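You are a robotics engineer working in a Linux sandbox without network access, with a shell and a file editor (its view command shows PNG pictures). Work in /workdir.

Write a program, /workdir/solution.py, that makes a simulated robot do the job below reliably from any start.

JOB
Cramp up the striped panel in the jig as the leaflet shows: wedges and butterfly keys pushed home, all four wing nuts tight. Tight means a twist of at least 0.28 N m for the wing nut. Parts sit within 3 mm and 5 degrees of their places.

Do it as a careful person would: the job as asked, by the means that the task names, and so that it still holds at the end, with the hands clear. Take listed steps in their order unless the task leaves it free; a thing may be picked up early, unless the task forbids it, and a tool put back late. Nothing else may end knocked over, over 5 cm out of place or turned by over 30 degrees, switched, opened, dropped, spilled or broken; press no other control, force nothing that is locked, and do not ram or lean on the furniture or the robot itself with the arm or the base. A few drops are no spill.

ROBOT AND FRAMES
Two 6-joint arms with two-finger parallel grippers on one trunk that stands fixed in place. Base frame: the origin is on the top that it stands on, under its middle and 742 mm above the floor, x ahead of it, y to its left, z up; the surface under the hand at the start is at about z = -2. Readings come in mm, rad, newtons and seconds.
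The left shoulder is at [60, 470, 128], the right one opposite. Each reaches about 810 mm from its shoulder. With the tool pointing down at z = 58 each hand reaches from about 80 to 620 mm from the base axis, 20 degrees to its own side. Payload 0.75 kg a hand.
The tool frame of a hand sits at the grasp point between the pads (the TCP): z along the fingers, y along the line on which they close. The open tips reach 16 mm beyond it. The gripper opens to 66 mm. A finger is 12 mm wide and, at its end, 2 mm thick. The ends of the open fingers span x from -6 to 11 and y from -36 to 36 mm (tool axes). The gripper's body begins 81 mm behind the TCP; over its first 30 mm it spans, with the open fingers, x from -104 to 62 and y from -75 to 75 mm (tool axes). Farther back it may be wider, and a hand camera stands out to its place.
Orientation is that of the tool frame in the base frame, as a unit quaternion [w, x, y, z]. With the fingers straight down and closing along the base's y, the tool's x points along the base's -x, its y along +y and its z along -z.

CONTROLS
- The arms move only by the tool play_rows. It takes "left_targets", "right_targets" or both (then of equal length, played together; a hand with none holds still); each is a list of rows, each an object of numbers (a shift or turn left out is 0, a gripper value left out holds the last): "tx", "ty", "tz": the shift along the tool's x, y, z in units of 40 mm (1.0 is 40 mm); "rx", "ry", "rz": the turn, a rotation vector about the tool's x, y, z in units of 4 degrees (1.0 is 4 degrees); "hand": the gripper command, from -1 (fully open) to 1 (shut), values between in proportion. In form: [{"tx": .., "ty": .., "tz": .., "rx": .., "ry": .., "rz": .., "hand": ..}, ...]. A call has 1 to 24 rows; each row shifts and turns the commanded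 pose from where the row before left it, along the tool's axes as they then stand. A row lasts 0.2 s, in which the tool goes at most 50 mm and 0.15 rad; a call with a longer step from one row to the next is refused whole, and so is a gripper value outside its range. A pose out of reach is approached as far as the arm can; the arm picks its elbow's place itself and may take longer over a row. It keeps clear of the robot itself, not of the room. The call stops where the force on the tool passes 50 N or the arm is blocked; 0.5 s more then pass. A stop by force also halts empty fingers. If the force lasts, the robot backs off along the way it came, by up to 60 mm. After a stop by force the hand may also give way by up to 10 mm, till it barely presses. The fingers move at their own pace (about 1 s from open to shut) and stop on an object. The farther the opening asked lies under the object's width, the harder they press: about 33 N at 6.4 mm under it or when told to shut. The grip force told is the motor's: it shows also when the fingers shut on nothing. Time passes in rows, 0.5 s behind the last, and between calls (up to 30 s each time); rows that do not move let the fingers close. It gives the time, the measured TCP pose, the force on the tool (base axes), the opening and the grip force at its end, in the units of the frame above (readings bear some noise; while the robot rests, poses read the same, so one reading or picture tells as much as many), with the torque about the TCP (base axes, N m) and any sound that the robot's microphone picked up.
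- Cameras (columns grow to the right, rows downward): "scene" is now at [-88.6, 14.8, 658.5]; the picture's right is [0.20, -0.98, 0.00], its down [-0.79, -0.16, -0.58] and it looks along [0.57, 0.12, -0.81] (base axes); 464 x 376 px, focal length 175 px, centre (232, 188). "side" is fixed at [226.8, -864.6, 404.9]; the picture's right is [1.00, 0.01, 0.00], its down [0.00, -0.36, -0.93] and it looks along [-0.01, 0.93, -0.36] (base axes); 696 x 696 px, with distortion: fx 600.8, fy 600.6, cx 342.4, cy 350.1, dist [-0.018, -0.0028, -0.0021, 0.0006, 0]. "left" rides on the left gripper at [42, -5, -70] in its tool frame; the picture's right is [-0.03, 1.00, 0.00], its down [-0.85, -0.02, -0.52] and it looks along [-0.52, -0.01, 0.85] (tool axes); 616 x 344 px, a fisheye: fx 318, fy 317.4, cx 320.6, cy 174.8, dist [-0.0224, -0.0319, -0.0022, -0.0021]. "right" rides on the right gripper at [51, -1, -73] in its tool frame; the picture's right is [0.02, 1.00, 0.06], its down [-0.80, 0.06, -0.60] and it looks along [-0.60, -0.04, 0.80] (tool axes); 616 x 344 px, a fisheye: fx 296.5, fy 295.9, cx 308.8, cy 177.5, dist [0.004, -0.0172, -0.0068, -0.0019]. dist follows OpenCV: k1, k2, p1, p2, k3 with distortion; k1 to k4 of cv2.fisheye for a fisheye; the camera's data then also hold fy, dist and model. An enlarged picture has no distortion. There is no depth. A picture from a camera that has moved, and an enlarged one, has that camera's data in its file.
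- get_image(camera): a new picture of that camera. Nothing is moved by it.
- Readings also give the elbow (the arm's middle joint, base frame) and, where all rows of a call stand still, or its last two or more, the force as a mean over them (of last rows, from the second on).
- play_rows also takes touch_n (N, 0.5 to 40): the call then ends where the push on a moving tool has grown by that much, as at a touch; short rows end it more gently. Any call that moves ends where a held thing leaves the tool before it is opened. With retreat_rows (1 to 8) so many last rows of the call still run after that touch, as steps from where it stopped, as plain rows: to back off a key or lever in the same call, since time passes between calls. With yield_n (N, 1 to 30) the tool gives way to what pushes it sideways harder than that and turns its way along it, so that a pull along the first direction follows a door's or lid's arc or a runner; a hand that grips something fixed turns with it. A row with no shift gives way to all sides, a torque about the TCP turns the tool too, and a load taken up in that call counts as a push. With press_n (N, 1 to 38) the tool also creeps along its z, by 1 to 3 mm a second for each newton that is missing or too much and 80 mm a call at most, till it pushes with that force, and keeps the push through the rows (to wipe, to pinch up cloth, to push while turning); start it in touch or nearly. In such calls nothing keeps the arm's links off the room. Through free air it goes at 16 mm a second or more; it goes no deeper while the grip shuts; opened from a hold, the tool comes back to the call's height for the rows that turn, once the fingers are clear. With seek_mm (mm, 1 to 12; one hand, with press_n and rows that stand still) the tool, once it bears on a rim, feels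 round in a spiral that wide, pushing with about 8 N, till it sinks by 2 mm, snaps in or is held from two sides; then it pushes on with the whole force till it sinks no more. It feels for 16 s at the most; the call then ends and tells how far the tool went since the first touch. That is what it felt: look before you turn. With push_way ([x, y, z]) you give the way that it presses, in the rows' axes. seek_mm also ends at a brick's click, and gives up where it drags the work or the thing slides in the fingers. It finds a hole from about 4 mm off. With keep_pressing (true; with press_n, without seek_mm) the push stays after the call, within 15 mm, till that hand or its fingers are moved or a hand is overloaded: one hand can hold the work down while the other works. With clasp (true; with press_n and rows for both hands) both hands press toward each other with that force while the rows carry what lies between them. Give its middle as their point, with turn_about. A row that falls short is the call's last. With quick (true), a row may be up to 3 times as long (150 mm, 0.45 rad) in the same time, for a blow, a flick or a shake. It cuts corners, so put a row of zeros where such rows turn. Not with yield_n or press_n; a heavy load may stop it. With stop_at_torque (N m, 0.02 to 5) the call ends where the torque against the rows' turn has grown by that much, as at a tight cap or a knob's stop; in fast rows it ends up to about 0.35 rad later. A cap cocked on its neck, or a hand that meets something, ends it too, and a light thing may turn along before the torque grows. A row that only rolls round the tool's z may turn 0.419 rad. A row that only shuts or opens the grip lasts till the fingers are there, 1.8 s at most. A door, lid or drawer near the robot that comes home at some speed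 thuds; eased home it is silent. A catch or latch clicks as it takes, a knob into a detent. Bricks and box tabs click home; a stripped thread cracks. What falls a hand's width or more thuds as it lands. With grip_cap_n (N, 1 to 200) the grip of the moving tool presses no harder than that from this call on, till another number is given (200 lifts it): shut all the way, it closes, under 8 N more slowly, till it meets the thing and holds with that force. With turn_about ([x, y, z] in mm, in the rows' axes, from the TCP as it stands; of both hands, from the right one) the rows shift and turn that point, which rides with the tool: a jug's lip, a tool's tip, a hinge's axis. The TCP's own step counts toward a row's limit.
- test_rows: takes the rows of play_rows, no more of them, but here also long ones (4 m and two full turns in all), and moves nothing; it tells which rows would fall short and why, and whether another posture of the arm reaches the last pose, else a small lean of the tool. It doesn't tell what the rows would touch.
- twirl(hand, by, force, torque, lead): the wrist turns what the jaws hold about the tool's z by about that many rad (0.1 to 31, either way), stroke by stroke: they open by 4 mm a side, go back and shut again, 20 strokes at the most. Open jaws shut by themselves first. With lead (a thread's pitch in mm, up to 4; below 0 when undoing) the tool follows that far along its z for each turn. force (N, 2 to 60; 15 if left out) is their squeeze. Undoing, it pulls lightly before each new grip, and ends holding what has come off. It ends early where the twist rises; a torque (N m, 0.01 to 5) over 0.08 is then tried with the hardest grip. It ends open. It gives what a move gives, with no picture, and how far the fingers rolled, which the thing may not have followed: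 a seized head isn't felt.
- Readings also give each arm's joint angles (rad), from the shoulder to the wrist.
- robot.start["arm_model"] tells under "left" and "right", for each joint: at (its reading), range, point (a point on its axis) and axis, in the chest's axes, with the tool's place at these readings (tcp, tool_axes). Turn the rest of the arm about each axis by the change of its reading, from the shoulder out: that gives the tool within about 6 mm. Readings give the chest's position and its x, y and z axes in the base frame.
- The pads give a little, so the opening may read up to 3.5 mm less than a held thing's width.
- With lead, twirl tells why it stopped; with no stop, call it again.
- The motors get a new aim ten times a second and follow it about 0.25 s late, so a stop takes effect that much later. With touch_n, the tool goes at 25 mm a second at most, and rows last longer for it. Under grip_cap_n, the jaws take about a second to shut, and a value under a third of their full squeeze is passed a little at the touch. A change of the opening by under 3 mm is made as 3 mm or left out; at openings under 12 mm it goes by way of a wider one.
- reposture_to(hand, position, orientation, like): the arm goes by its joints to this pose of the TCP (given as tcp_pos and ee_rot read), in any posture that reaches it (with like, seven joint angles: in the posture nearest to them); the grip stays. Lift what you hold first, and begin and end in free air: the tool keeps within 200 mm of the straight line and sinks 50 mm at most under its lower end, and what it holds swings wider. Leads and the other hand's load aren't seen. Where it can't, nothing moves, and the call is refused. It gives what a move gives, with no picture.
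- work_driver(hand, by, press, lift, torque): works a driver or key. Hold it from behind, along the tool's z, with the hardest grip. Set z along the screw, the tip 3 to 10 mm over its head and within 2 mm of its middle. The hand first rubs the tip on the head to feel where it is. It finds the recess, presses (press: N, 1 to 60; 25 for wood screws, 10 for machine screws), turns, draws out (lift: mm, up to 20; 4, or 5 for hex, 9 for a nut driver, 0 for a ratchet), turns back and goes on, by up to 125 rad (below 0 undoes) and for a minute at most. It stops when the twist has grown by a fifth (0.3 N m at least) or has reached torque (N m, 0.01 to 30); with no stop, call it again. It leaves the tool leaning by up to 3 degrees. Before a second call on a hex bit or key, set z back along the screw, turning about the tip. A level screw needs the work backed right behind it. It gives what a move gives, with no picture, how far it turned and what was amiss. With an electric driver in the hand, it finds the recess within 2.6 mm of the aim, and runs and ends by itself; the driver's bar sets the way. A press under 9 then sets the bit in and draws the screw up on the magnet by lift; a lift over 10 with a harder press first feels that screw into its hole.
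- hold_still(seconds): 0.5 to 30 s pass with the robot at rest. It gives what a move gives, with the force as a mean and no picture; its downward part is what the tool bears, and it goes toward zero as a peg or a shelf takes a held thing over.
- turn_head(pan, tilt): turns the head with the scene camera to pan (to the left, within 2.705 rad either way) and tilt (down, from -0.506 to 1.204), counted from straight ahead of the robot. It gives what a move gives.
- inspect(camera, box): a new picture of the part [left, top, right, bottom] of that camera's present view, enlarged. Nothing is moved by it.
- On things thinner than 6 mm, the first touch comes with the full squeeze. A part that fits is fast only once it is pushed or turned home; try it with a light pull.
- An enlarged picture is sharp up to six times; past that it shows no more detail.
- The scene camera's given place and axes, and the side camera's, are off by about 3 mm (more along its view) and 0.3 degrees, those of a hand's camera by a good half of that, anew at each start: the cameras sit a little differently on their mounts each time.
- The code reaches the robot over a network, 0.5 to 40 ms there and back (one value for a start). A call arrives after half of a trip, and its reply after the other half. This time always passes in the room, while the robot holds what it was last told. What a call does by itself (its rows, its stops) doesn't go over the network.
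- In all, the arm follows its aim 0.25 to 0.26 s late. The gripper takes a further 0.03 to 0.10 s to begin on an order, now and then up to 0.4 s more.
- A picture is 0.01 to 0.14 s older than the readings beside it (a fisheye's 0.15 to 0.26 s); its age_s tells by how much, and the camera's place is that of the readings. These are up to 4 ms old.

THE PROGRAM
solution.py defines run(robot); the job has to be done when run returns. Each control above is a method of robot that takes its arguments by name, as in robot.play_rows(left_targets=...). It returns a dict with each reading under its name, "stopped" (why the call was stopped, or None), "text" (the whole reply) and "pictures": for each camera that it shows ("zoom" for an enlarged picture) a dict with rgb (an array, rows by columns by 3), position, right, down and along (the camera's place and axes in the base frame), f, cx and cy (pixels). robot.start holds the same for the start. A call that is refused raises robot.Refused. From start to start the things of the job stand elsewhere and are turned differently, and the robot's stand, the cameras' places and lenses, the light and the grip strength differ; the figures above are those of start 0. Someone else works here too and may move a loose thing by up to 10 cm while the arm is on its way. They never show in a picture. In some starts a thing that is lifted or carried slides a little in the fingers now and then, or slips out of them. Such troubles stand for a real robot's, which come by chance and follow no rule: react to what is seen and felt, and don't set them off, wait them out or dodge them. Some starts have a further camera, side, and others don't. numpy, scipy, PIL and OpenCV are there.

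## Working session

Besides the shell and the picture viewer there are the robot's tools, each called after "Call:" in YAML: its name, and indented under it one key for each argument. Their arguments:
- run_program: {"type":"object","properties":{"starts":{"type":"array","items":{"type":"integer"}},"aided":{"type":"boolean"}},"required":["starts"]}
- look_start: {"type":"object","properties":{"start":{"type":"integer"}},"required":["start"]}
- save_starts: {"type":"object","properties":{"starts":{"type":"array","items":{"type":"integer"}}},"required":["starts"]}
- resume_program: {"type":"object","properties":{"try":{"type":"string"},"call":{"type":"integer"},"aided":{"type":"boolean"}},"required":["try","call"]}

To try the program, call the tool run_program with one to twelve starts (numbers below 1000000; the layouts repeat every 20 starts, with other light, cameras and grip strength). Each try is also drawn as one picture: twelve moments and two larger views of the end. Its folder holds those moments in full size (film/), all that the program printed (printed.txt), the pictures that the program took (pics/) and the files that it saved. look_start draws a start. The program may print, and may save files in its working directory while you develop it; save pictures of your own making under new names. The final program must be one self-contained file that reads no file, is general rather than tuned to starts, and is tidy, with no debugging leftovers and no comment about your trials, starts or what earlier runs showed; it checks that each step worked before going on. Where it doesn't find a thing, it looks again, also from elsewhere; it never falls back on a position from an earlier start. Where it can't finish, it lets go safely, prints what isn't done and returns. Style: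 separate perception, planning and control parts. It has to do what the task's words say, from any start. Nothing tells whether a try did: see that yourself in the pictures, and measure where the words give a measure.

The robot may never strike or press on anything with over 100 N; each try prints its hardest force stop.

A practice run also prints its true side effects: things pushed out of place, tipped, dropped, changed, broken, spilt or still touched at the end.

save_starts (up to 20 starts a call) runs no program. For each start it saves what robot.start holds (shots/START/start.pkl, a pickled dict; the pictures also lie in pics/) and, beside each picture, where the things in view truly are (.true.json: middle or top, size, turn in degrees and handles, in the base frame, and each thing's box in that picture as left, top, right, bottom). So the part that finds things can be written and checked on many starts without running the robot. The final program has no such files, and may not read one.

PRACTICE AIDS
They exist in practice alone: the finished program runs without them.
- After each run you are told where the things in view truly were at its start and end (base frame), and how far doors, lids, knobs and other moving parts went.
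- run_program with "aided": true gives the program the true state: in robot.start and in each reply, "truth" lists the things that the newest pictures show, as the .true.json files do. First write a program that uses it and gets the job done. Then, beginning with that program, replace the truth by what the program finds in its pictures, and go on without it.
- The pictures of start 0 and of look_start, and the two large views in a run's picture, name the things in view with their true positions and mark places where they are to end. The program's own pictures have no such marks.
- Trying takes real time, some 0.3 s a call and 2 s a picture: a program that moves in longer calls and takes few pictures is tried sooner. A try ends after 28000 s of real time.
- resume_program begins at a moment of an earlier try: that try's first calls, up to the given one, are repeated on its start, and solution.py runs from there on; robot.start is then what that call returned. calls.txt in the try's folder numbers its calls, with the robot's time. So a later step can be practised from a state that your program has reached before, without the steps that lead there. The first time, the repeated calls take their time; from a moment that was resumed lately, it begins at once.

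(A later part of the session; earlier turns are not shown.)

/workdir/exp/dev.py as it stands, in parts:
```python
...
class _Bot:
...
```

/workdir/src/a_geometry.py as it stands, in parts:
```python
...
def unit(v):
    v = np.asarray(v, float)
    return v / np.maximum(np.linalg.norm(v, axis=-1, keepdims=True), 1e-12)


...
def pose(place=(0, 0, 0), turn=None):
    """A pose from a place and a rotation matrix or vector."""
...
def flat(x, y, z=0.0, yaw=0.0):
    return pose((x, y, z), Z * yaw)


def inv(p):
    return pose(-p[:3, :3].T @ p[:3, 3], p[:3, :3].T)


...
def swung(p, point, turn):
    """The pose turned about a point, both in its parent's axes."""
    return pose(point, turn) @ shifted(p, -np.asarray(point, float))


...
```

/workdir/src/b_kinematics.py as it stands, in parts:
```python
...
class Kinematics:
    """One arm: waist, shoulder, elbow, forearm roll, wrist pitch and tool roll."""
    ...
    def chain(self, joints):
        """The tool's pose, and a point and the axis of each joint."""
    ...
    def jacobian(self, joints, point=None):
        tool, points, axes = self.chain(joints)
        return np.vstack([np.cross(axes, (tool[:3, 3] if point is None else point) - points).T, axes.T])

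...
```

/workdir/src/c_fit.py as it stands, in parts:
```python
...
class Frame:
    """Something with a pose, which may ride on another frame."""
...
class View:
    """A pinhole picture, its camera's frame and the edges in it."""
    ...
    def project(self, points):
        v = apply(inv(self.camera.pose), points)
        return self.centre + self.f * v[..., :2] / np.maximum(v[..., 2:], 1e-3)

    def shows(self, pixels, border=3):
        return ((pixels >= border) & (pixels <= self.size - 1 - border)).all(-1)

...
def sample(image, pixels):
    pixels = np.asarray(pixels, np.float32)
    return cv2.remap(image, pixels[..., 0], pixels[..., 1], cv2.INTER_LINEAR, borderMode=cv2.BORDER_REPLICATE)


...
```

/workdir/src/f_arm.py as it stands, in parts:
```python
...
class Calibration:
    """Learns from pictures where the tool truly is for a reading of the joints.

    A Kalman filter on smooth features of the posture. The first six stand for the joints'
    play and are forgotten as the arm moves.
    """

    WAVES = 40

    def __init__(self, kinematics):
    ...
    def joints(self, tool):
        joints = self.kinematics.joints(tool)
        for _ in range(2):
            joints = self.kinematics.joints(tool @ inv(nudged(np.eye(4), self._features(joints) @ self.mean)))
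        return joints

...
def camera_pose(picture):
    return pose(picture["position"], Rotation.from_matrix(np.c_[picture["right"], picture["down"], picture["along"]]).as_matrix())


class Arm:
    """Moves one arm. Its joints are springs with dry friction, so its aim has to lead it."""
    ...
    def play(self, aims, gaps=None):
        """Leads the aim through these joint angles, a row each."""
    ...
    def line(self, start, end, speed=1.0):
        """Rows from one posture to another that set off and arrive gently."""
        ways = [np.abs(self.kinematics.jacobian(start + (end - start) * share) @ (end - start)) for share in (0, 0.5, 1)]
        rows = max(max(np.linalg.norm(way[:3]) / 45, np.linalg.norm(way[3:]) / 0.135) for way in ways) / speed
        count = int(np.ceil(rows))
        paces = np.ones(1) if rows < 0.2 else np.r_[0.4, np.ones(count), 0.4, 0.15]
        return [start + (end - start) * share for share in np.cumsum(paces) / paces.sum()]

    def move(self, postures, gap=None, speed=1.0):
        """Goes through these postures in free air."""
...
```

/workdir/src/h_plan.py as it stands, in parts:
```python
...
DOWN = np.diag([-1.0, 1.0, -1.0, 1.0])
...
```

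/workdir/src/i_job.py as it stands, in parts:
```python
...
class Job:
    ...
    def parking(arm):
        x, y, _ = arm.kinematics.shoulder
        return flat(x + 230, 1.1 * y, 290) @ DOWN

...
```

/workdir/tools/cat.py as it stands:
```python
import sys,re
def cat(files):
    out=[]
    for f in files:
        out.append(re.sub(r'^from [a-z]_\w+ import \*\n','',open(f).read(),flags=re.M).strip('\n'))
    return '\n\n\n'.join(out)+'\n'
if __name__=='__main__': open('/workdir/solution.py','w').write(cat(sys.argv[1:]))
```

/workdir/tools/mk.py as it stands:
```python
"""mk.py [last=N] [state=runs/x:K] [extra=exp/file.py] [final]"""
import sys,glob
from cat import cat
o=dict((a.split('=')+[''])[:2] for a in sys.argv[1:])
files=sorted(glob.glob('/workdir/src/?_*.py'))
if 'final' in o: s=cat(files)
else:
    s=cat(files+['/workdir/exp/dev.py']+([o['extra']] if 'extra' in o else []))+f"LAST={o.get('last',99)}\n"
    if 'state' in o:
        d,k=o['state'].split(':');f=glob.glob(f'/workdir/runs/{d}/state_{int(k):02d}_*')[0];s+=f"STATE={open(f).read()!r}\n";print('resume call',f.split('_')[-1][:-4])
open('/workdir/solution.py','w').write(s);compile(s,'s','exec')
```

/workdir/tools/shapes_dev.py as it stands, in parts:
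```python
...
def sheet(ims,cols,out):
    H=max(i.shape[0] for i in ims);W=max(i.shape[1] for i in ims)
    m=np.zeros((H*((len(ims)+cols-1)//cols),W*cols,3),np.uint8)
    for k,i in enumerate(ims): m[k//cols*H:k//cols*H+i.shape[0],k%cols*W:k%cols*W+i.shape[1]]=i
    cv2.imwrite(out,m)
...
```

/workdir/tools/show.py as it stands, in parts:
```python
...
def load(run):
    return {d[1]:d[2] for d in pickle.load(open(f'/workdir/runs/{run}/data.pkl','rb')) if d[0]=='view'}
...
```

```bash
cd /workdir && cat > tools/p2.py <<'E'
import sys,pickle;sys.path.insert(0,'/workdir/src')
from b_kinematics import *
from scipy.optimize import least_squares
np.set_printoptions(precision=1,suppress=True,linewidth=220,floatmode='fixed',formatter={'float':lambda x:f'{x:6.2f}'})
S=pickle.load(open('/workdir/shots/9/start.pkl','rb'))
K={s:Kinematics(S['arm_model'][s],np.round(S['chest position'])) for s in('left','right')}
print(K['left'].upper,K['left'].fore,K['left'].hand,K['left'].crank)
D=[d for d in pickle.load(open(f'/workdir/runs/{sys.argv[1]}/data.pkl','rb')) if d[0]=='play']
rows=[]
for _,n,side,q0,a0,aims,q1,F,M,gap,fr in D:
    k=K[side];J=k.jacobian(q1);tau=-(J.T@np.r_[F/1000,M])
    tool,pts,ax=k.chain(q1);r=lambda p:np.hypot(*(p-k.shoulder)[:2])
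    last=aims[-1]-(aims[-4] if len(aims)>3 else a0)
    if len(aims)>4: print(n,side[0],'r %4.0f %4.0f'%((pts[2]-k.shoulder)@np.cross(ax[1],Z),r(pts[3])),'tau',tau,'dir',np.sign(last)*(np.abs(q1-q0)>.01))
E
python tools/p2.py 009_start9
```

```text
305.8560609175499 299.9578303695371 199.73076878638406 0.19589181074754142
1 l r  -58  236 tau [  0.32  -0.04   2.18   0.31   1.19   0.08] dir [  1.00  -1.00   1.00   0.00  -1.00   1.00]
6 r r  -58  236 tau [ -0.44   0.17   2.30  -0.33   1.11  -0.09] dir [ -1.00  -1.00   1.00  -0.00  -1.00  -1.00]
25 l r   67  317 tau [ -0.16   1.07   1.35  -0.08   0.09   0.09] dir [ -1.00   1.00   1.00   1.00  -1.00   1.00]
27 l r   78  310 tau [ -0.15   1.04   1.24  -0.13   0.09  -0.03] dir [ -1.00   1.00   1.00   1.00  -1.00  -1.00]
31 l r   69  311 tau [ -0.11  -1.90  -1.37  -0.01   0.38   0.03] dir [ -0.00  -1.00  -1.00  -0.00   1.00   1.00]
34 l r  256  555 tau [ -0.07   0.11   4.51   0.05   4.59   0.06] dir [  1.00  -1.00   1.00  -1.00  -1.00   1.00]
45 l r  256  555 tau [  0.02  -3.00  -1.24  -0.06   0.31  -0.08] dir [ -0.00  -0.00  -1.00   0.00   1.00  -0.00]
47 l r  -72  221 tau [  0.12   0.16   2.00   0.24   1.17   0.09] dir [  1.00  -1.00   1.00   1.00   1.00   1.00]
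48 r r  192  480 tau [  0.54  -0.68  -3.59   0.21  -2.54   0.13] dir [  1.00   1.00  -1.00  -1.00  -1.00   1.00]
50 r r  193  473 tau [ -0.04   1.67   1.18  -0.07   0.08  -0.09] dir [  0.00   0.00   1.00   1.00  -1.00  -1.00]
51 r r  199  481 tau [ -3.98  -1.76  -6.59  -1.45  -4.30  -0.11] dir [ -1.00   1.00  -1.00  -1.00   1.00  -1.00]
52 r r  199  481 tau [  0.39   0.20   3.34   0.05   2.50  -0.04] dir [  0.00  -0.00   0.00   0.00   1.00   1.00]
53 r r  195  484 tau [  0.17  -2.50  -1.21   0.09   0.27  -0.02] dir [ -0.00  -1.00  -1.00  -0.00   1.00   0.00]
55 r r  -63  232 tau [ -0.05   0.22   2.26  -0.14   1.25  -0.09] dir [ -1.00  -1.00   1.00  -1.00   1.00  -1.00]
56 l r   81  336 tau [ -0.41   1.18   0.71  -0.34  -0.14  -0.16] dir [ -1.00   1.00   1.00  -1.00  -1.00  -1.00]
58 l r   95  335 tau [ -0.31   1.34   1.62  -0.08   0.42   0.04] dir [ -0.00   1.00   1.00  -1.00  -1.00   1.00]
69 l r   86  333 tau [ -0.34  -2.83  -2.11  -0.21  -0.05  -0.02] dir [ -0.00  -1.00  -1.00   0.00   1.00  -1.00]
72 l r  253  552 tau [ -0.15   0.27   4.16   0.03   4.10   0.10] dir [ -1.00  -1.00   1.00  -1.00  -1.00   1.00]
88 l r  251  548 tau [  0.10   3.06   1.57   0.04  -0.01  -0.04] dir [  0.00   0.00   1.00  -0.00  -1.00   0.00]
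91 l r  250  549 tau [  0.02  -2.51  -0.95  -0.08   0.41  -0.07] dir [ -0.00  -0.00  -1.00   0.00   1.00  -0.00]
93 l r  -75  218 tau [  0.39   0.29   2.26   0.51   1.25   0.07] dir [  1.00  -1.00   1.00   1.00   1.00   1.00]
94 r r  169  453 tau [  0.28  -0.70  -3.43   0.29  -2.29   0.14] dir [  1.00   1.00  -1.00  -1.00  -1.00   1.00]
96 r r  175  451 tau [  0.39   1.92   1.37   0.17   0.09  -0.01] dir [  0.00   1.00   1.00   1.00  -1.00   1.00]
97 r r  180  457 tau [ -3.96   0.69  -5.07  -1.52  -3.89  -0.11] dir [ -1.00   1.00  -1.00  -1.00   1.00  -1.00]
98 r r  180  456 tau [  0.68   0.87   2.40   0.26   1.30   0.03] dir [  0.00  -0.00   0.00   0.00   0.00   1.00]
99 r r  173  458 tau [ -0.16  -2.23  -0.98  -0.12   0.37   0.01] dir [ -0.00  -1.00  -1.00  -0.00   1.00  -0.00]
101 r r  -61  233 tau [ -0.10  -0.11   2.16  -0.20   1.45  -0.10] dir [ -1.00  -1.00   1.00  -1.00   1.00  -1.00]
102 l r    6  253 tau [ -0.23   0.72   0.80  -0.15   0.13  -0.04] dir [ -1.00   1.00   1.00   1.00  -1.00  -1.00]
104 l r   29  258 tau [ -0.04   0.93   1.02  -0.29   0.07  -0.17] dir [ -1.00   1.00   1.00  -1.00  -1.00  -1.00]
109 l r   16  257 tau [ -0.35  -1.63  -1.46  -0.21   0.07   0.01] dir [ -0.00  -1.00  -1.00  -0.00   1.00  -0.00]
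112 l r  256  556 tau [  0.31   0.83   1.88  -0.04   1.56  -0.09] dir [ -1.00  -1.00   1.00  -1.00  -1.00   1.00]
114 l r  256  555 tau [  1.14   0.30   4.19   0.23   4.11  -0.08] dir [  0.00  -0.00   1.00  -0.00  -1.00  -0.00]
146 l r  253  553 tau [  0.13  -1.71   0.29  -0.00   1.33   0.05] dir [  0.00  -1.00  -1.00   0.00   1.00  -0.00]
148 l r  -73  220 tau [  0.20   0.36   2.28   0.15   1.14   0.11] dir [  1.00  -1.00   1.00   1.00   1.00   1.00]
149 r r  156  436 tau [  0.40  -0.80  -3.21   0.22  -1.93   0.07] dir [  1.00   1.00  -1.00  -1.00  -1.00   1.00]
151 r r  165  438 tau [  0.43   1.42   0.98   0.28   0.03   0.11] dir [  1.00   1.00   1.00   1.00  -1.00   0.00]
152 r r  166  438 tau [ -4.16  -1.44  -5.90  -1.62  -3.45  -0.09] dir [ -1.00   0.00  -0.00  -1.00  -0.00  -1.00]
153 r r  166  438 tau [  0.67   0.51   3.00   0.33   1.83   0.09] dir [  0.00  -0.00   0.00   0.00   0.00   1.00]
154 r r  159  440 tau [ -0.31  -2.26  -1.24   0.05   0.24   0.09] dir [ -0.00  -1.00  -1.00  -0.00   1.00   0.00]
```

```bash
cd /workdir && cat > exp/servo.py <<'E'
def run(robot):
    global BOT
    BOT = _Bot(robot)
    rnd = np.random.default_rng(int(abs(robot.start['left_tcp_pos'][0]) * 10))
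    for side, s in (('left', 1), ('right', -1)):
        arm = Arm(BOT, side)
        sh = arm.kinematics.shoulder
        for k in range(14):
            r = rnd.choice([200, 300, 400, 480, 530, 555]); a = -s * rnd.uniform(0.3, 0.75)
            if r > 450: a = -s * rnd.uniform(0.55, 0.7)
            tool = flat(sh[0] + r * np.cos(a), sh[1] + r * np.sin(a), 150 if r > 500 else rnd.uniform(150, 220), a + rnd.uniform(-2, 2)) @ pose((0, 0, 0), Y * rnd.uniform(-.15, .15) * (r < 500)) @ DOWN
            hinge = unit(np.cross(tool[:3, 3] - sh, Z))
            while (q := arm.kinematics.joints(tool))[2] - arm.kinematics.crank < 0.45: tool = swung(tool, tool[:3, 3], hinge * 0.02)
            arm.friction = arm.FRICTION.copy()
            arm.move([q])
            for i in range(14):
                step = rnd.standard_normal(6) * np.array([8, 12, 14, 5, 5, 12]) / 1000 * (rnd.random(6) < 0.5) * rnd.choice([0.3, 1])
                step -= 0.2 * (arm.aim - q) * (step != 0)
                n = rnd.choice([1, 1, 3])
                arm.play([arm.aim + step * (j + 1) / n for j in range(n)])
        arm.move([arm.kinematics.joints(Job.parking(arm))])
    pickle.dump(_DATA, open('data.pkl', 'wb'))
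E
python tools/mk.py extra=exp/servo.py; grep -n "leaflet" -A12 shots/3/pics/000_scene.true.json | head -30; python - <<'E'
import pickle
for i in (1,2,3):
    S=pickle.load(open(f'/workdir/shots/{i}/start.pkl','rb'));print(S['left_tcp_pos'],S['right_tcp_pos'])
E
```

```text
[395.8, 471.2, 286.9] [387.6, -435.4, 293.6]
[299.5, 468.9, 324.0] [284.3, -379.3, 334.3]
[299.9, 470.1, 323.8] [254.0, -333.2, 369.7]
```

Call:
run_program:
  starts: [2,3]

```text
start 2: the program crashed; ended at 128 s after 121 calls; force stops 0; side effects: none; picture: runs/010_start2/film.png
truly, at the start (base frame, mm): dark stave middle [105.0, 232.0, 9.0], turned -108.0 degrees; light stave middle [253.0, 256.0, 9.0], turned -74.0 degrees; dark stave middle [374.0, 245.0, 9.0], turned -79.0 degrees; butterfly key middle [508.0, 166.0, 11.0], turned -70.0 degrees; butterfly key middle [497.0, 249.0, 11.0], turned -102.0 degrees; butterfly key middle [453.0, 189.0, 11.0], turned -69.0 degrees; butterfly key middle [493.0, 316.0, 11.0], turned -65.0 degrees; clamping bar middle [230.0, -296.0, 11.0], turned 5.0 degrees; clamping bar middle [361.0, -376.0, 11.0], turned 4.0 degrees; red wedge middle [557.0, -446.0, 47.0], turned 94.0 degrees; red wedge middle [562.0, -516.0, 47.0], turned 94.0 degrees; thick washer middle [437.0, -455.0, 21.0], turned -81.0 degrees; thick washer middle [443.0, -525.0, 21.0], turned -93.0 degrees; thick washer middle [497.0, -451.0, 21.0], turned -71.0 degrees; thick washer middle [501.0, -520.0, 21.0], turned -89.0 degrees; wing nut middle [307.0, -473.0, 20.0], turned 31.0 degrees
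truly, at the end (base frame, mm): dark stave middle [105.0, 232.0, 9.0], turned -108.0 degrees; light stave middle [253.0, 256.0, 9.0], turned -74.0 degrees; dark stave middle [374.0, 245.0, 9.0], turned -79.0 degrees; butterfly key middle [508.0, 166.0, 11.0], turned -70.0 degrees; butterfly key middle [497.0, 249.0, 11.0], turned -102.0 degrees; butterfly key middle [453.0, 189.0, 11.0], turned -69.0 degrees; butterfly key middle [493.0, 316.0, 11.0], turned -65.0 degrees; clamping bar middle [230.0, -296.0, 11.0], turned 5.0 degrees; clamping bar middle [361.0, -376.0, 11.0], turned 4.0 degrees; red wedge middle [557.0, -446.0, 47.0], turned 94.0 degrees; red wedge middle [562.0, -516.0, 47.0], turned 94.0 degrees; thick washer middle [437.0, -455.0, 21.0], turned -81.0 degrees; thick washer middle [443.0, -525.0, 21.0], turned -93.0 degrees; thick washer middle [497.0, -451.0, 21.0], turned -71.0 degrees; thick washer middle [501.0, -520.0, 21.0], turned -89.0 degrees; wing nut middle [307.0, -473.0, 20.0], turned 31.0 degrees
Traceback (most recent call last):
  File "solution.py", line 1510, in run
    arm.move([q])
    ~~~~~~~~^^^^^
  File "solution.py", line 978, in move
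    self.play(aims, gap)
    ~~~~~~~~~^^^^^^^^^^^
  File "solution.py", line 1412, in <lambda>
    setattr(cls, name, lambda self, *a, **k: f(old, self, *a, **k))
                                             ~^^^^^^^^^^^^^^^^^^^^
  File "solution.py", line 1448, in _
    try: return old(self, aims, *a, **k)
                ~~~^^^^^^^^^^^^^^^^^^^^^
  File "solution.py", line 959, in play
    raise Trouble(f"the {self.side} arm was stopped: {reply['stopped']}")
<run_path>.Trouble: the left arm was stopped: stopped in row 14 (left hand): the arm was blocked (upper arm on something outside); the commanded pose is now the measured one

start 3: the program ran to its end; ended at 439 s after 424 calls; force stops 0; side effects: none; picture: runs/010_start3/film.png
truly, at the start (base frame, mm): dark stave middle [154.0, 161.0, 10.0], turned -93.0 degrees; light stave middle [289.0, 321.0, 10.0], turned -76.0 degrees; dark stave middle [446.0, 258.0, 10.0], turned -102.0 degrees; butterfly key middle [486.0, 56.0, 12.0], turned -50.0 degrees; butterfly key middle [494.0, 130.0, 12.0], turned -80.0 degrees; butterfly key middle [593.0, 264.0, 12.0], turned -69.0 degrees; butterfly key middle [567.0, 174.0, 12.0], turned -88.0 degrees; clamping bar middle [412.0, -287.0, 12.0], turned 0.0 degrees; clamping bar middle [325.0, -370.0, 12.0], turned 7.0 degrees; red wedge middle [458.0, -481.0, 46.0], turned 84.0 degrees; red wedge middle [451.0, -548.0, 46.0], turned 84.0 degrees; thick washer middle [343.0, -469.0, 21.0], turned 77.0 degrees; thick washer middle [336.0, -536.0, 21.0], turned 75.0 degrees; thick washer middle [400.0, -476.0, 21.0], turned -89.0 degrees; thick washer middle [393.0, -542.0, 21.0], turned -77.0 degrees; wing nut middle [223.0, -478.0, 20.0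], turned -49.0 degrees
truly, at the end (base frame, mm): dark stave middle [154.0, 161.0, 10.0], turned -93.0 degrees; light stave middle [289.0, 321.0, 10.0], turned -76.0 degrees; dark stave middle [446.0, 258.0, 10.0], turned -102.0 degrees; butterfly key middle [486.0, 56.0, 12.0], turned -50.0 degrees; butterfly key middle [494.0, 130.0, 12.0], turned -80.0 degrees; butterfly key middle [593.0, 264.0, 12.0], turned -69.0 degrees; butterfly key middle [567.0, 174.0, 12.0], turned -88.0 degrees; clamping bar middle [412.0, -287.0, 12.0], turned 0.0 degrees; clamping bar middle [325.0, -370.0, 12.0], turned 7.0 degrees; red wedge middle [458.0, -481.0, 46.0], turned 84.0 degrees; red wedge middle [451.0, -548.0, 46.0], turned 84.0 degrees; thick washer middle [343.0, -469.0, 21.0], turned 77.0 degrees; thick washer middle [336.0, -536.0, 21.0], turned 75.0 degrees; thick washer middle [400.0, -476.0, 21.0], turned -89.0 degrees; thick washer middle [393.0, -542.0, 21.0], turned -77.0 degrees; wing nut middle [223.0, -478.0, 20.0], turned -49.0 degrees
```

View /workdir/runs/010_start2/film.png

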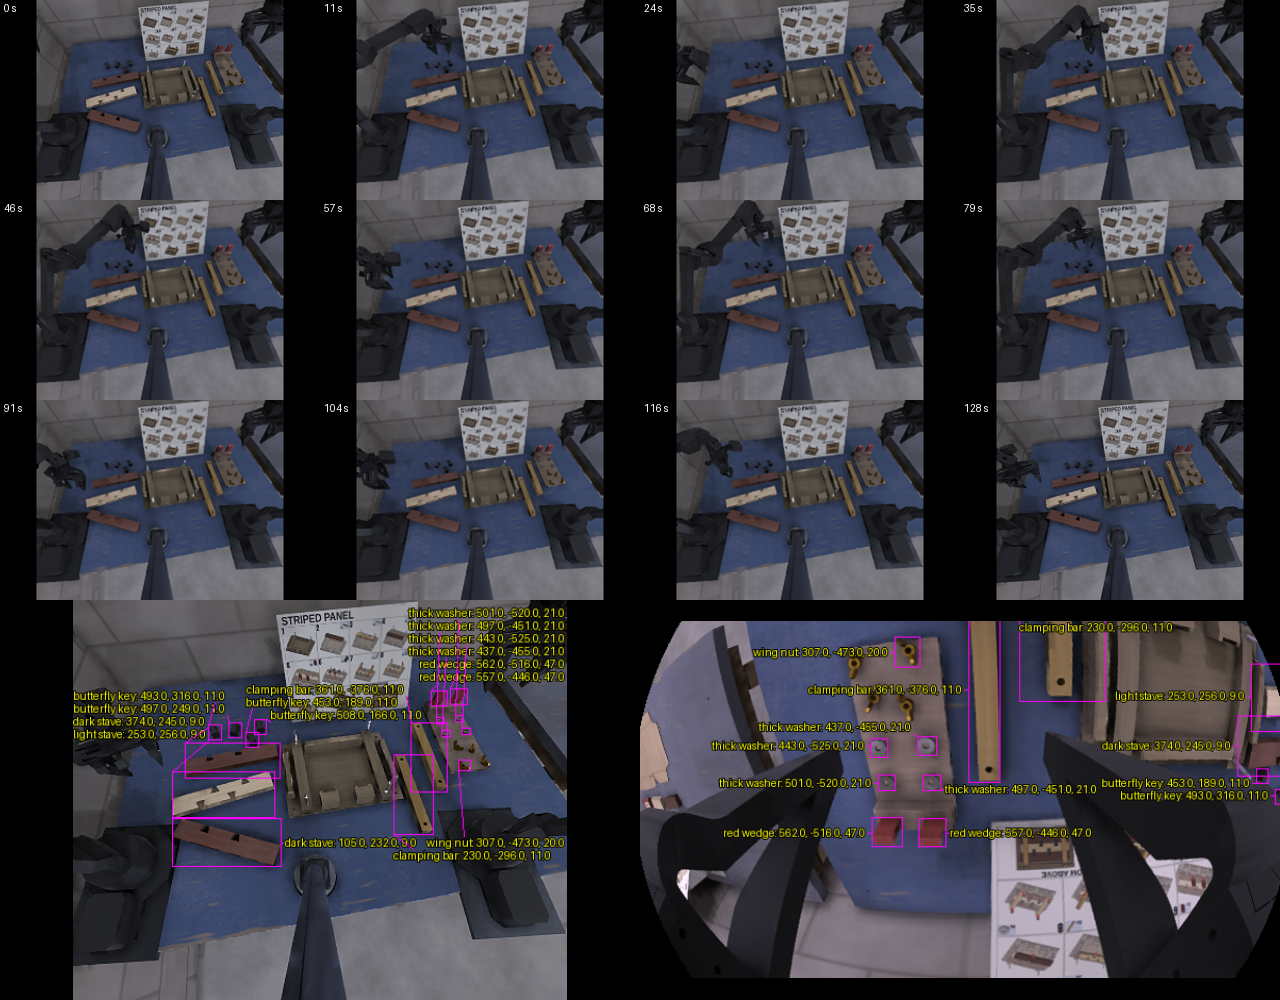

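```bash
cd /workdir && tail -3 runs/010_start2/calls.txt | cut -c1-400; cat runs/010_start2/log.txt | cut -c1-400; ls runs/010_start2/film; wc -l solution.py
```

```text
119 123.5 s play_rows
120 124.2 s play_rows
121 127.8 s play_rows
[121 128s] TEXT ['the left upper arm leant on something, up to 58 N', 'hardest press of base, trunk or arm so far: 57 N', 'stops so far: 1', 'stopped in row 14 (left hand): the arm was blocked (upper arm on something outside); the commanded pose is now the measured one'] stopped in row 14 (left hand): the arm was blocked (upper arm on something outside); the commanded pose is now the measured one
00_0s.png
01_11s.png
02_24s.png
03_35s.png
04_46s.png
05_57s.png
06_68s.png
07_79s.png
08_91s.png
09_104s.png
10_116s.png
11_128s.png
1518 solution.py
```

```bash
cd /workdir && ls shots/2/pics; python - <<'E'
import sys,pickle;sys.path.insert(0,'/workdir/src')
from h_plan import *
S=pickle.load(open('/workdir/shots/2/start.pkl','rb'))
k=Kinematics(S['arm_model']['left'],np.round(S['chest position']));sh=k.shoulder;s=1
print(k.low,k.high)
rnd = np.random.default_rng(int(abs(S['left_tcp_pos'][0]) * 10))
for _ in range(10):
    r = rnd.choice([200, 300, 400, 480, 530, 555]); a = -s * rnd.uniform(0.3, 0.75)
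    if r > 450: a = -s * rnd.uniform(0.55, 0.7)
    tool = flat(sh[0] + r * np.cos(a), sh[1] + r * np.sin(a), 150 if r > 500 else rnd.uniform(150, 220), a + rnd.uniform(-2, 2)) @ pose((0, 0, 0), Y * rnd.uniform(-.15, .15) * (r < 500)) @ DOWN
    q=k.joints(tool);print(r,tool[:3,3].round(),q.round(2),k.chain(q)[1][2].round())
    for i in range(14):
        step = rnd.standard_normal(6) * (rnd.random(6) < 0.5) * rnd.choice([0.3, 1]);n = rnd.choice([1, 1, 3])
a=cv2.imread('runs/010_start2/film/11_128s.png');print(a.shape)
ims=[a]+[cv2.imread(f'shots/2/pics/000_{n}.png') for n in('scene','left')]
ims=[cv2.resize(i,None,fx=500/i.shape[0],fy=500/i.shape[0]) for i in ims]
cv2.imwrite('view/a.png',(255*(np.hstack(ims)/255)**.6).astype(np.uint8))
E
```

```text
000_left.json
000_left.png
000_left.true.json
000_right.json
000_right.png
000_right.true.json
000_scene.json
000_scene.png
000_scene.true.json
000_side.json
000_side.png
000_side.true.json
[-3.05433 -1.81514  0.03491 -3.05433 -1.8326  -3.05433] [3.05433 1.22173 3.10669 3.05433 2.19911 3.05433]
480 [437. 173. 161.] [-0.67  0.41  1.22  0.01  1.48 -0.33] [197. 362. 379.]
200 [249. 405. 218.] [-0.33 -0.53  2.1  -0.    1.57  1.45] [-35. 502. 417.]
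555 [497. 128. 150.] [-0.66  0.83  0.53  0.    1.78  0.92] [266. 309. 286.]
200 [240. 384. 188.] [-0.43 -0.53  2.2  -0.02  1.46  1.04] [-32. 512. 417.]
555 [528. 171. 150.] [-0.57  0.83  0.53  0.    1.78 -0.82] [280. 329. 286.]
200 [232. 369. 165.] [-0.51 -0.43  2.21 -0.02  1.48 -0.18] [ -1. 504. 426.]
200 [250. 407. 180.] [-0.3  -0.53  2.23 -0.03  1.43  1.04] [-36. 499. 417.]
300 [330. 340. 152.] [-0.48 -0.12  1.97  0.05  1.35  0.71] [ 79. 460. 433.]
200 [240. 382. 192.] [-0.52 -0.57  2.22  0.07  1.43 -0.82] [-37. 526. 413.]
300 [298. 287. 171.] [-0.56 -0.16  1.95 -0.14  1.38 -1.34] [ 70. 464. 434.]
(400, 640, 3)
```

View /workdir/view/a.png

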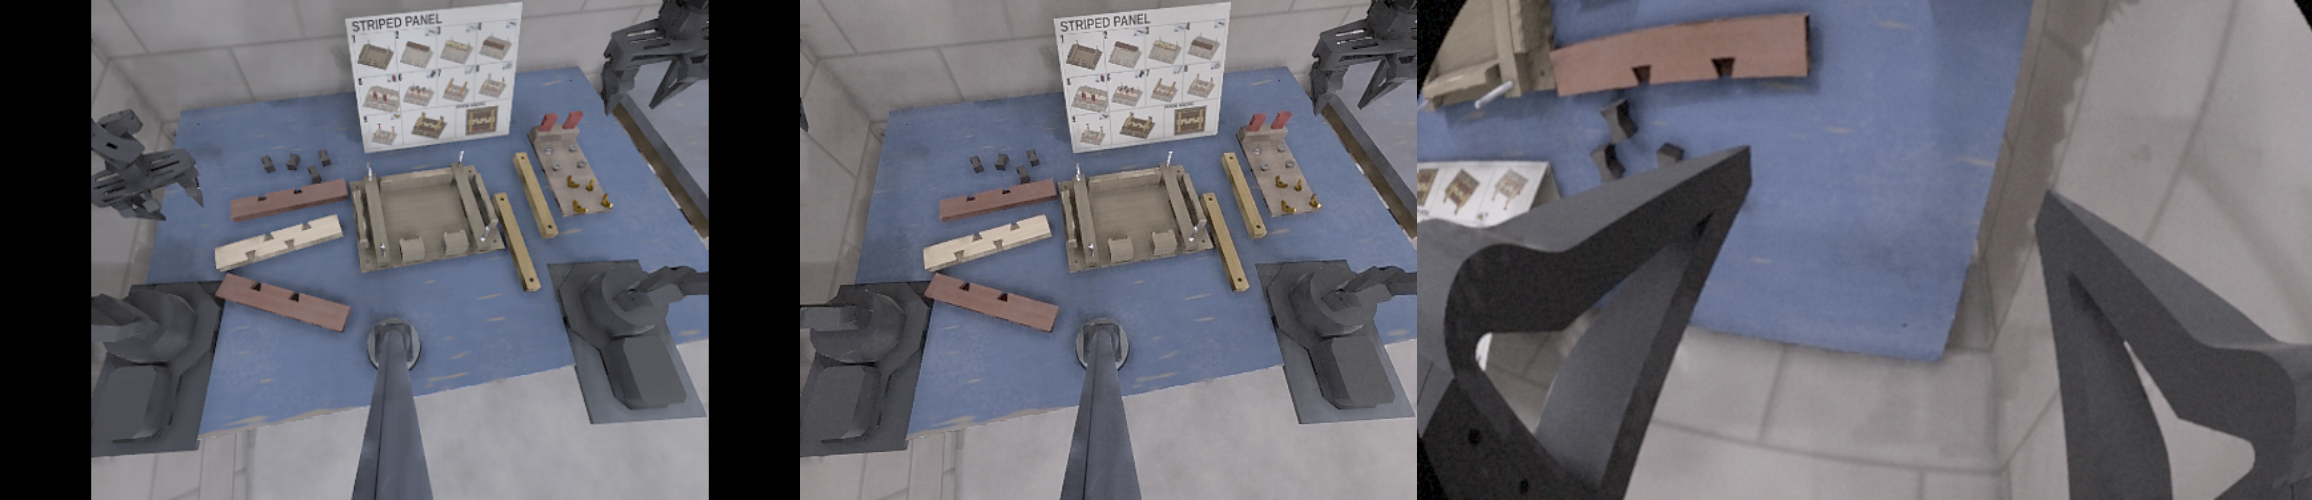

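```bash
cd /workdir && cat > tools/p3.py <<'E'
import sys,pickle;sys.path.insert(0,'/workdir/src')
from h_plan import *
from shapes_dev import sheet
ims=[]
for st in range(20):
    S=pickle.load(open(f'/workdir/shots/{st}/start.pkl','rb'))
    p=S['pictures']['scene'];v=View(p,Frame(camera_pose(p)))
    xs=np.arange(900,-200,-4.);ys=np.arange(900,-900,-4.)
    P=np.stack(np.meshgrid(xs,ys,[-3.],indexing='ij'),-1)[:,:,0]
    px=v.project(P);im=sample(v.rgb,px);im[~v.shows(px,0)]=0
    im=np.ascontiguousarray((255*(im[...,::-1]/255)**.7).astype(np.uint8))
    for y in(-700,-600,-470,0,470,600,700): cv2.line(im,(int((900-y)/4),0),(int((900-y)/4),300),(0,255,255) if abs(y)==600 else (0,160,0),1)
    cv2.putText(im,str(st),(5,20),0,.6,(0,0,255),2);ims.append(im)
sheet(ims,4,'/workdir/view/a.png')
E
python tools/p3.py
```

```text
(no output)
```

View /workdir/view/a.png

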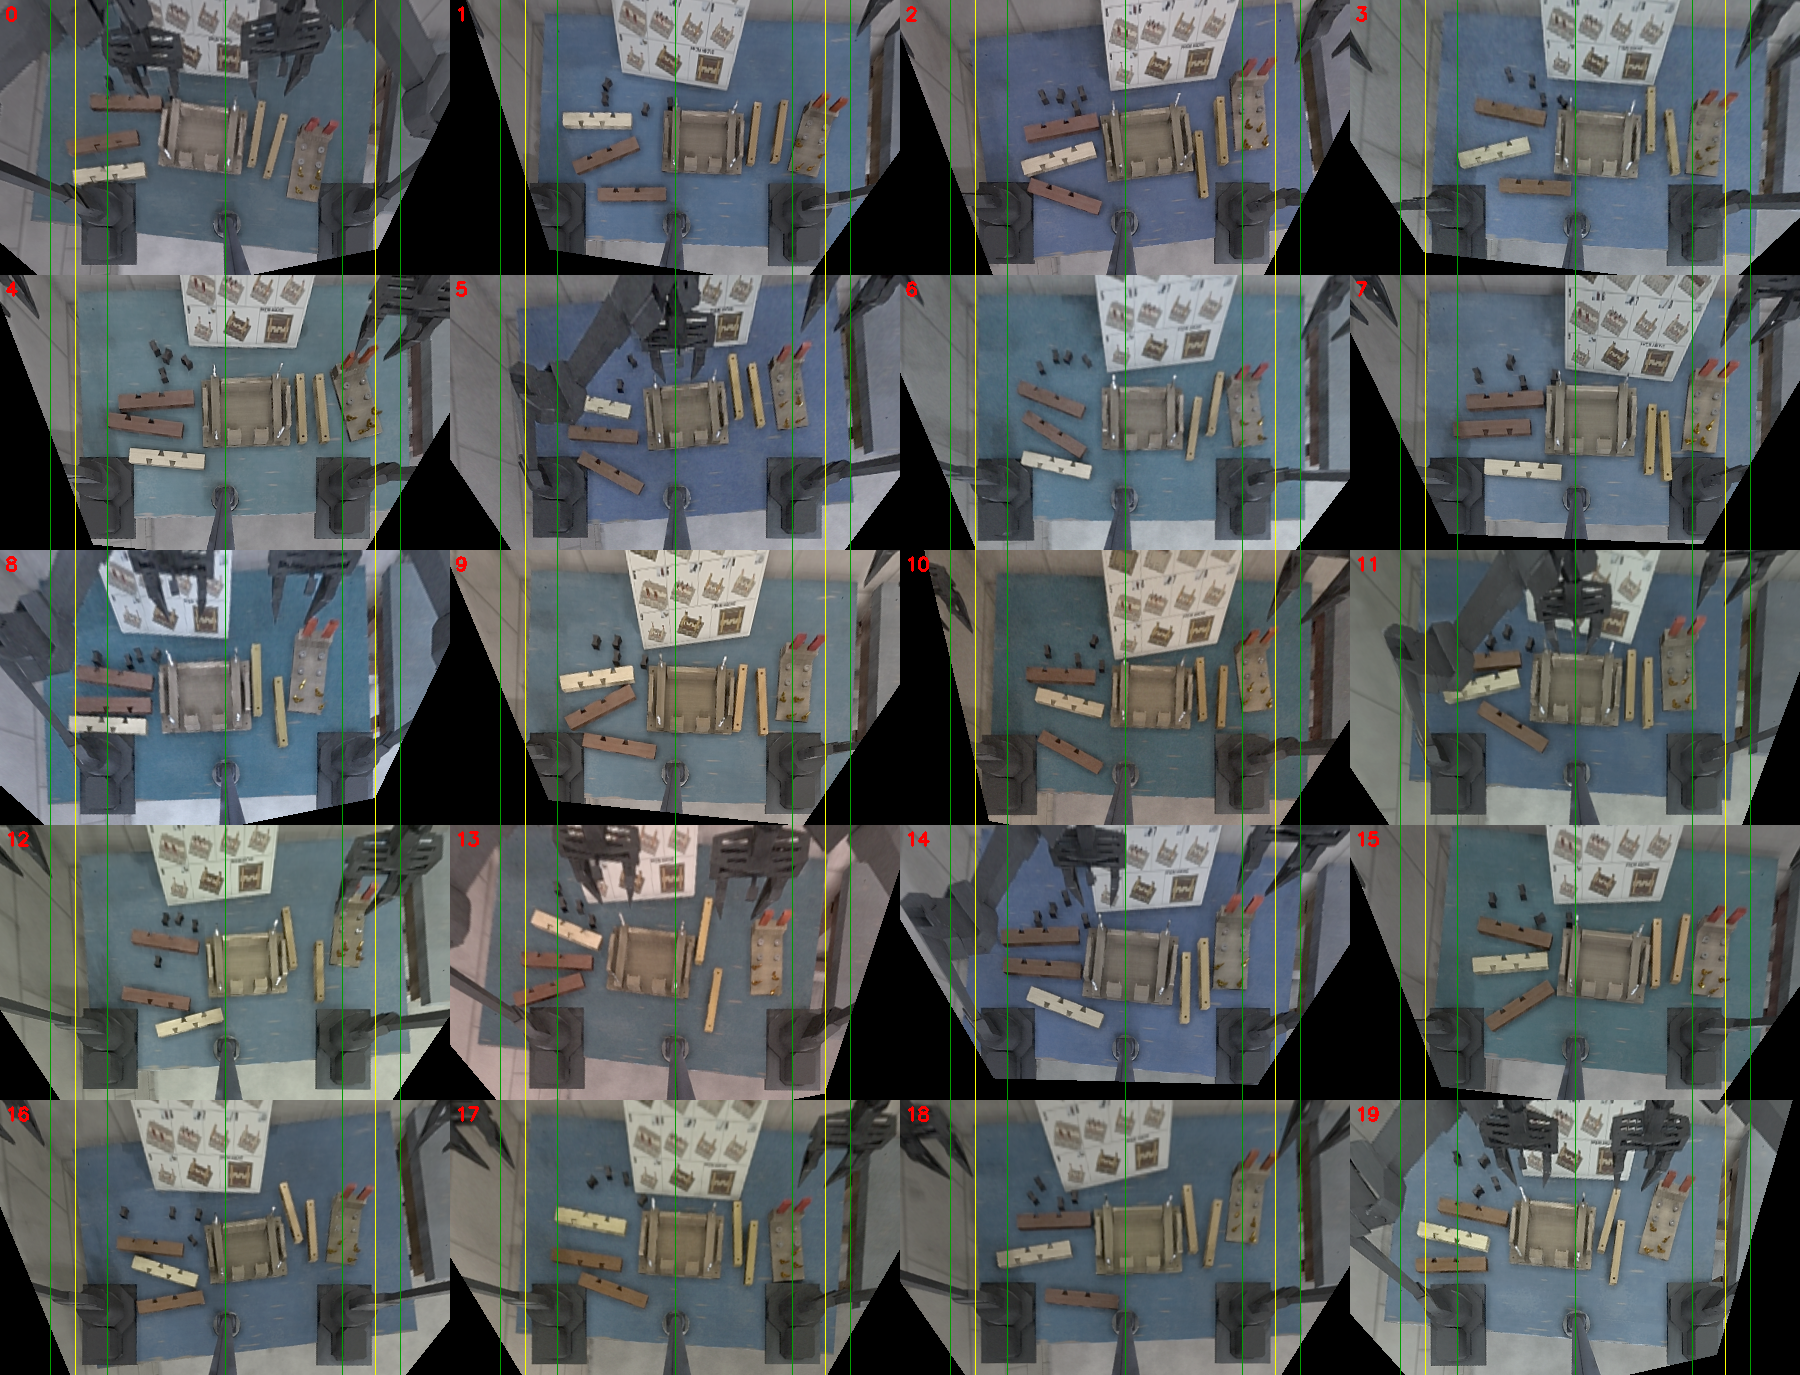

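View /workdir/shots/2/pics/000_side.png

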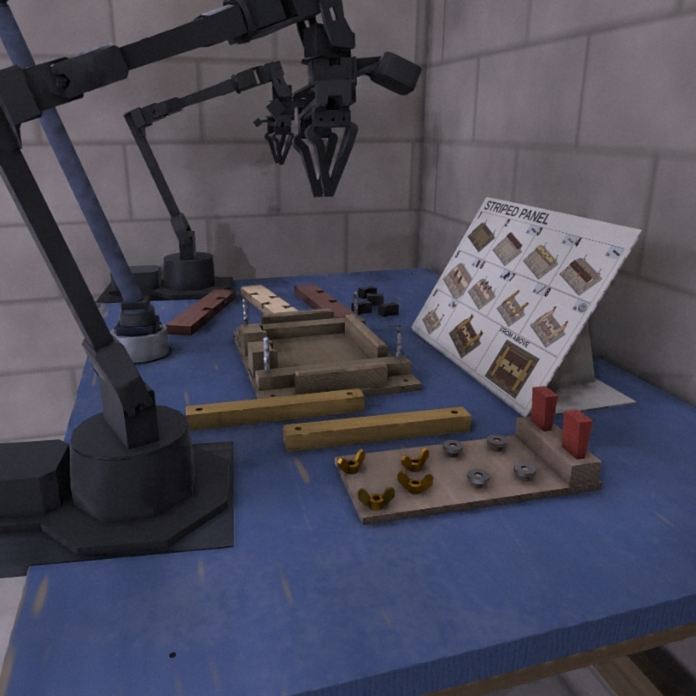

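```bash
cd /workdir && cat > tools/p4.py <<'E'
import sys,pickle;sys.path.insert(0,'/workdir/src')
from b_kinematics import *
from scipy.optimize import least_squares
np.set_printoptions(precision=1,suppress=True,linewidth=220,floatmode='fixed',formatter={'float':lambda x:f'{x:6.2f}'})
S=pickle.load(open('/workdir/shots/3/start.pkl','rb'))
K={s:Kinematics(S['arm_model'][s],np.round(S['chest position'])) for s in('left','right')}
DD=[d for d in pickle.load(open(f'/workdir/runs/{sys.argv[1]}/data.pkl','rb')) if d[0]=='play']
def feats(k,q):
    tool,pts,ax=k.chain(q);g=lambda v,j:np.cross(v,-Z)@ax[j]/300
    u,f,h=pts[2]-pts[1],pts[3]-pts[2],tool[:3,3]-pts[3]
    return np.array([g(u,1),g(f,1),g(h,1),g(h,3),g(h,4)])
def sag(k,q,p):
    f=feats(k,q);return np.array([0,f[:3]@p[:3],f[1:3]@p[3:5],f[3]*p[5],f[4]*p[6],0])/1000
def band(k,q,p):
    s=np.abs(sag(k,q,p));return np.abs(p[7:13])/1000+s*np.array([0,p[13],p[14],0,0,0])
def res(p,D):
    k=K[D[0][2]];lead=np.zeros(6);out=[]
    for _,n,side,q0,a0,aims,q1,F,M,gap,fr in D:
        c0=k.tool(q0+lead-sag(k,q0,p))@inv(k.tool(a0));q=q0
        c=k.joints(c0@k.tool(aims[-1]));s=sag(k,q1,p);b=band(k,q1,p)
        q=np.clip(q,c+s-b,c+s+b);out.append((q1-q)*1000)
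        lead=np.where(np.abs(q1-q0)>.0012,np.sign(q1-q0)*b,np.clip(c+s-q1,-b,b))
    return np.array(out)
for side in K:
    D=[d for d in DD if d[2]==side];big=np.array([len(d[5])>3 for d in D])
    p0=np.r_[15,10,3,10,3,5,5,5,5,9,2,2,6,.2,.1]
    w=np.where(big,.5,1)[:,None]
    r=least_squares(lambda p:(res(p,D)*w).ravel(),p0,loss='soft_l1',f_scale=2,diff_step=.02,max_nfev=15)
    e=res(r.x,D);print(side,r.x);print(' big',e[big].std(0),'small',e[~big].std(0))
    size=np.array([np.linalg.norm((K[side].jacobian(d[3])@(d[5][-1]-d[4]))[:3]) for d in D]);rows=np.array([len(d[5]) for d in D])
    for lo,hi in((0,.5),(.5,1),(1,2),(2,4),(4,8),(8,25)):
        for nr in(1,3):
            m=(size>=lo)&(size<hi)&(rows==nr);print('  ',lo,hi,nr,m.sum(),np.sqrt((e[m]**2).mean(0)) if m.any() else '')
    print(' lag1',[round(np.corrcoef(e[~big][:-1,j],e[~big][1:,j])[0,1],2) for j in range(6)])
E
python tools/p4.py 010_start3
```

```text
left [ 11.42  10.33  -0.64   6.26  -1.48  12.74  -2.62   5.03  -0.11   8.71   1.82   0.69   5.22   0.59  -0.31]
 big [  2.92   3.72   7.80   3.26   5.33   5.29] small [  1.25   1.58   3.71   1.74   4.05   3.01]
   0 0.5 1 16 [  0.14   0.44   0.61   0.63   1.80   1.67]
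   0 0.5 3 7 [  0.38   1.55   1.15   0.94   2.35   3.72]
   0.5 1 1 12 [  1.98   1.19   1.21   1.46   1.32   1.53]
   0.5 1 3 12 [  1.03   0.51   1.81   1.65   3.06   1.74]
   1 2 1 20 [  1.51   1.28   2.33   1.53   3.39   2.96]
   1 2 3 15 [  1.38   0.33   1.09   2.23   3.93   4.15]
   2 4 1 32 [  0.87   1.04   3.51   1.88   4.24   2.40]
   2 4 3 22 [  1.10   1.96   4.50   1.88   4.26   3.47]
   4 8 1 26 [  0.86   2.05   3.48   2.08   4.79   2.97]
   4 8 3 15 [  1.85   2.05   4.95   1.98   4.45   4.31]
   8 25 1 14 [  1.62   2.12   8.27   1.18   6.63   3.44]
   8 25 3 5 [  1.63   3.58   1.88   1.94   3.27   1.95]
 lag1 [np.float64(0.03), np.float64(-0.0), np.float64(-0.08), np.float64(-0.18), np.float64(-0.33), np.float64(-0.13)]
right [ 20.39   7.36  29.39  10.60  12.93  17.76 -143.25   3.92   5.99  21.71   1.25   0.12   5.24   0.30  -1.55]
 big [  3.00   6.71   4.48   3.11   5.46   3.70] small [  1.13   2.12   3.49   1.71   4.22   2.46]
   0 0.5 1 22 [  0.67   1.69   2.48   1.79   2.12   2.51]
   0 0.5 3 10 [  1.42   0.84   3.37   0.95   3.81   0.95]
   0.5 1 1 9 [  0.70   0.50   4.15   2.20   2.60   2.07]
   0.5 1 3 9 [  0.47   1.23   7.23   1.13   5.83   3.09]
   1 2 1 20 [  1.02   1.82   1.83   1.61   3.21   1.34]
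   1 2 3 12 [  1.53   1.56   2.17   1.65   3.47   3.67]
   2 4 1 38 [  1.06   1.88   3.16   1.48   5.27   2.29]
   2 4 3 17 [  1.27   2.52   3.23   1.31   3.83   2.11]
   4 8 1 20 [  1.02   1.63   3.92   1.57   4.95   2.97]
   4 8 3 16 [  1.72   2.23   4.00   2.72   3.30   2.84]
   8 25 1 16 [  0.86   4.29   3.42   1.25   5.53   2.74]
   8 25 3 7 [  1.56   2.29   3.33   2.56   3.22   1.76]
 lag1 [np.float64(-0.12), np.float64(-0.1), np.float64(-0.17), np.float64(-0.26), np.float64(-0.42), np.float64(-0.26)]
```

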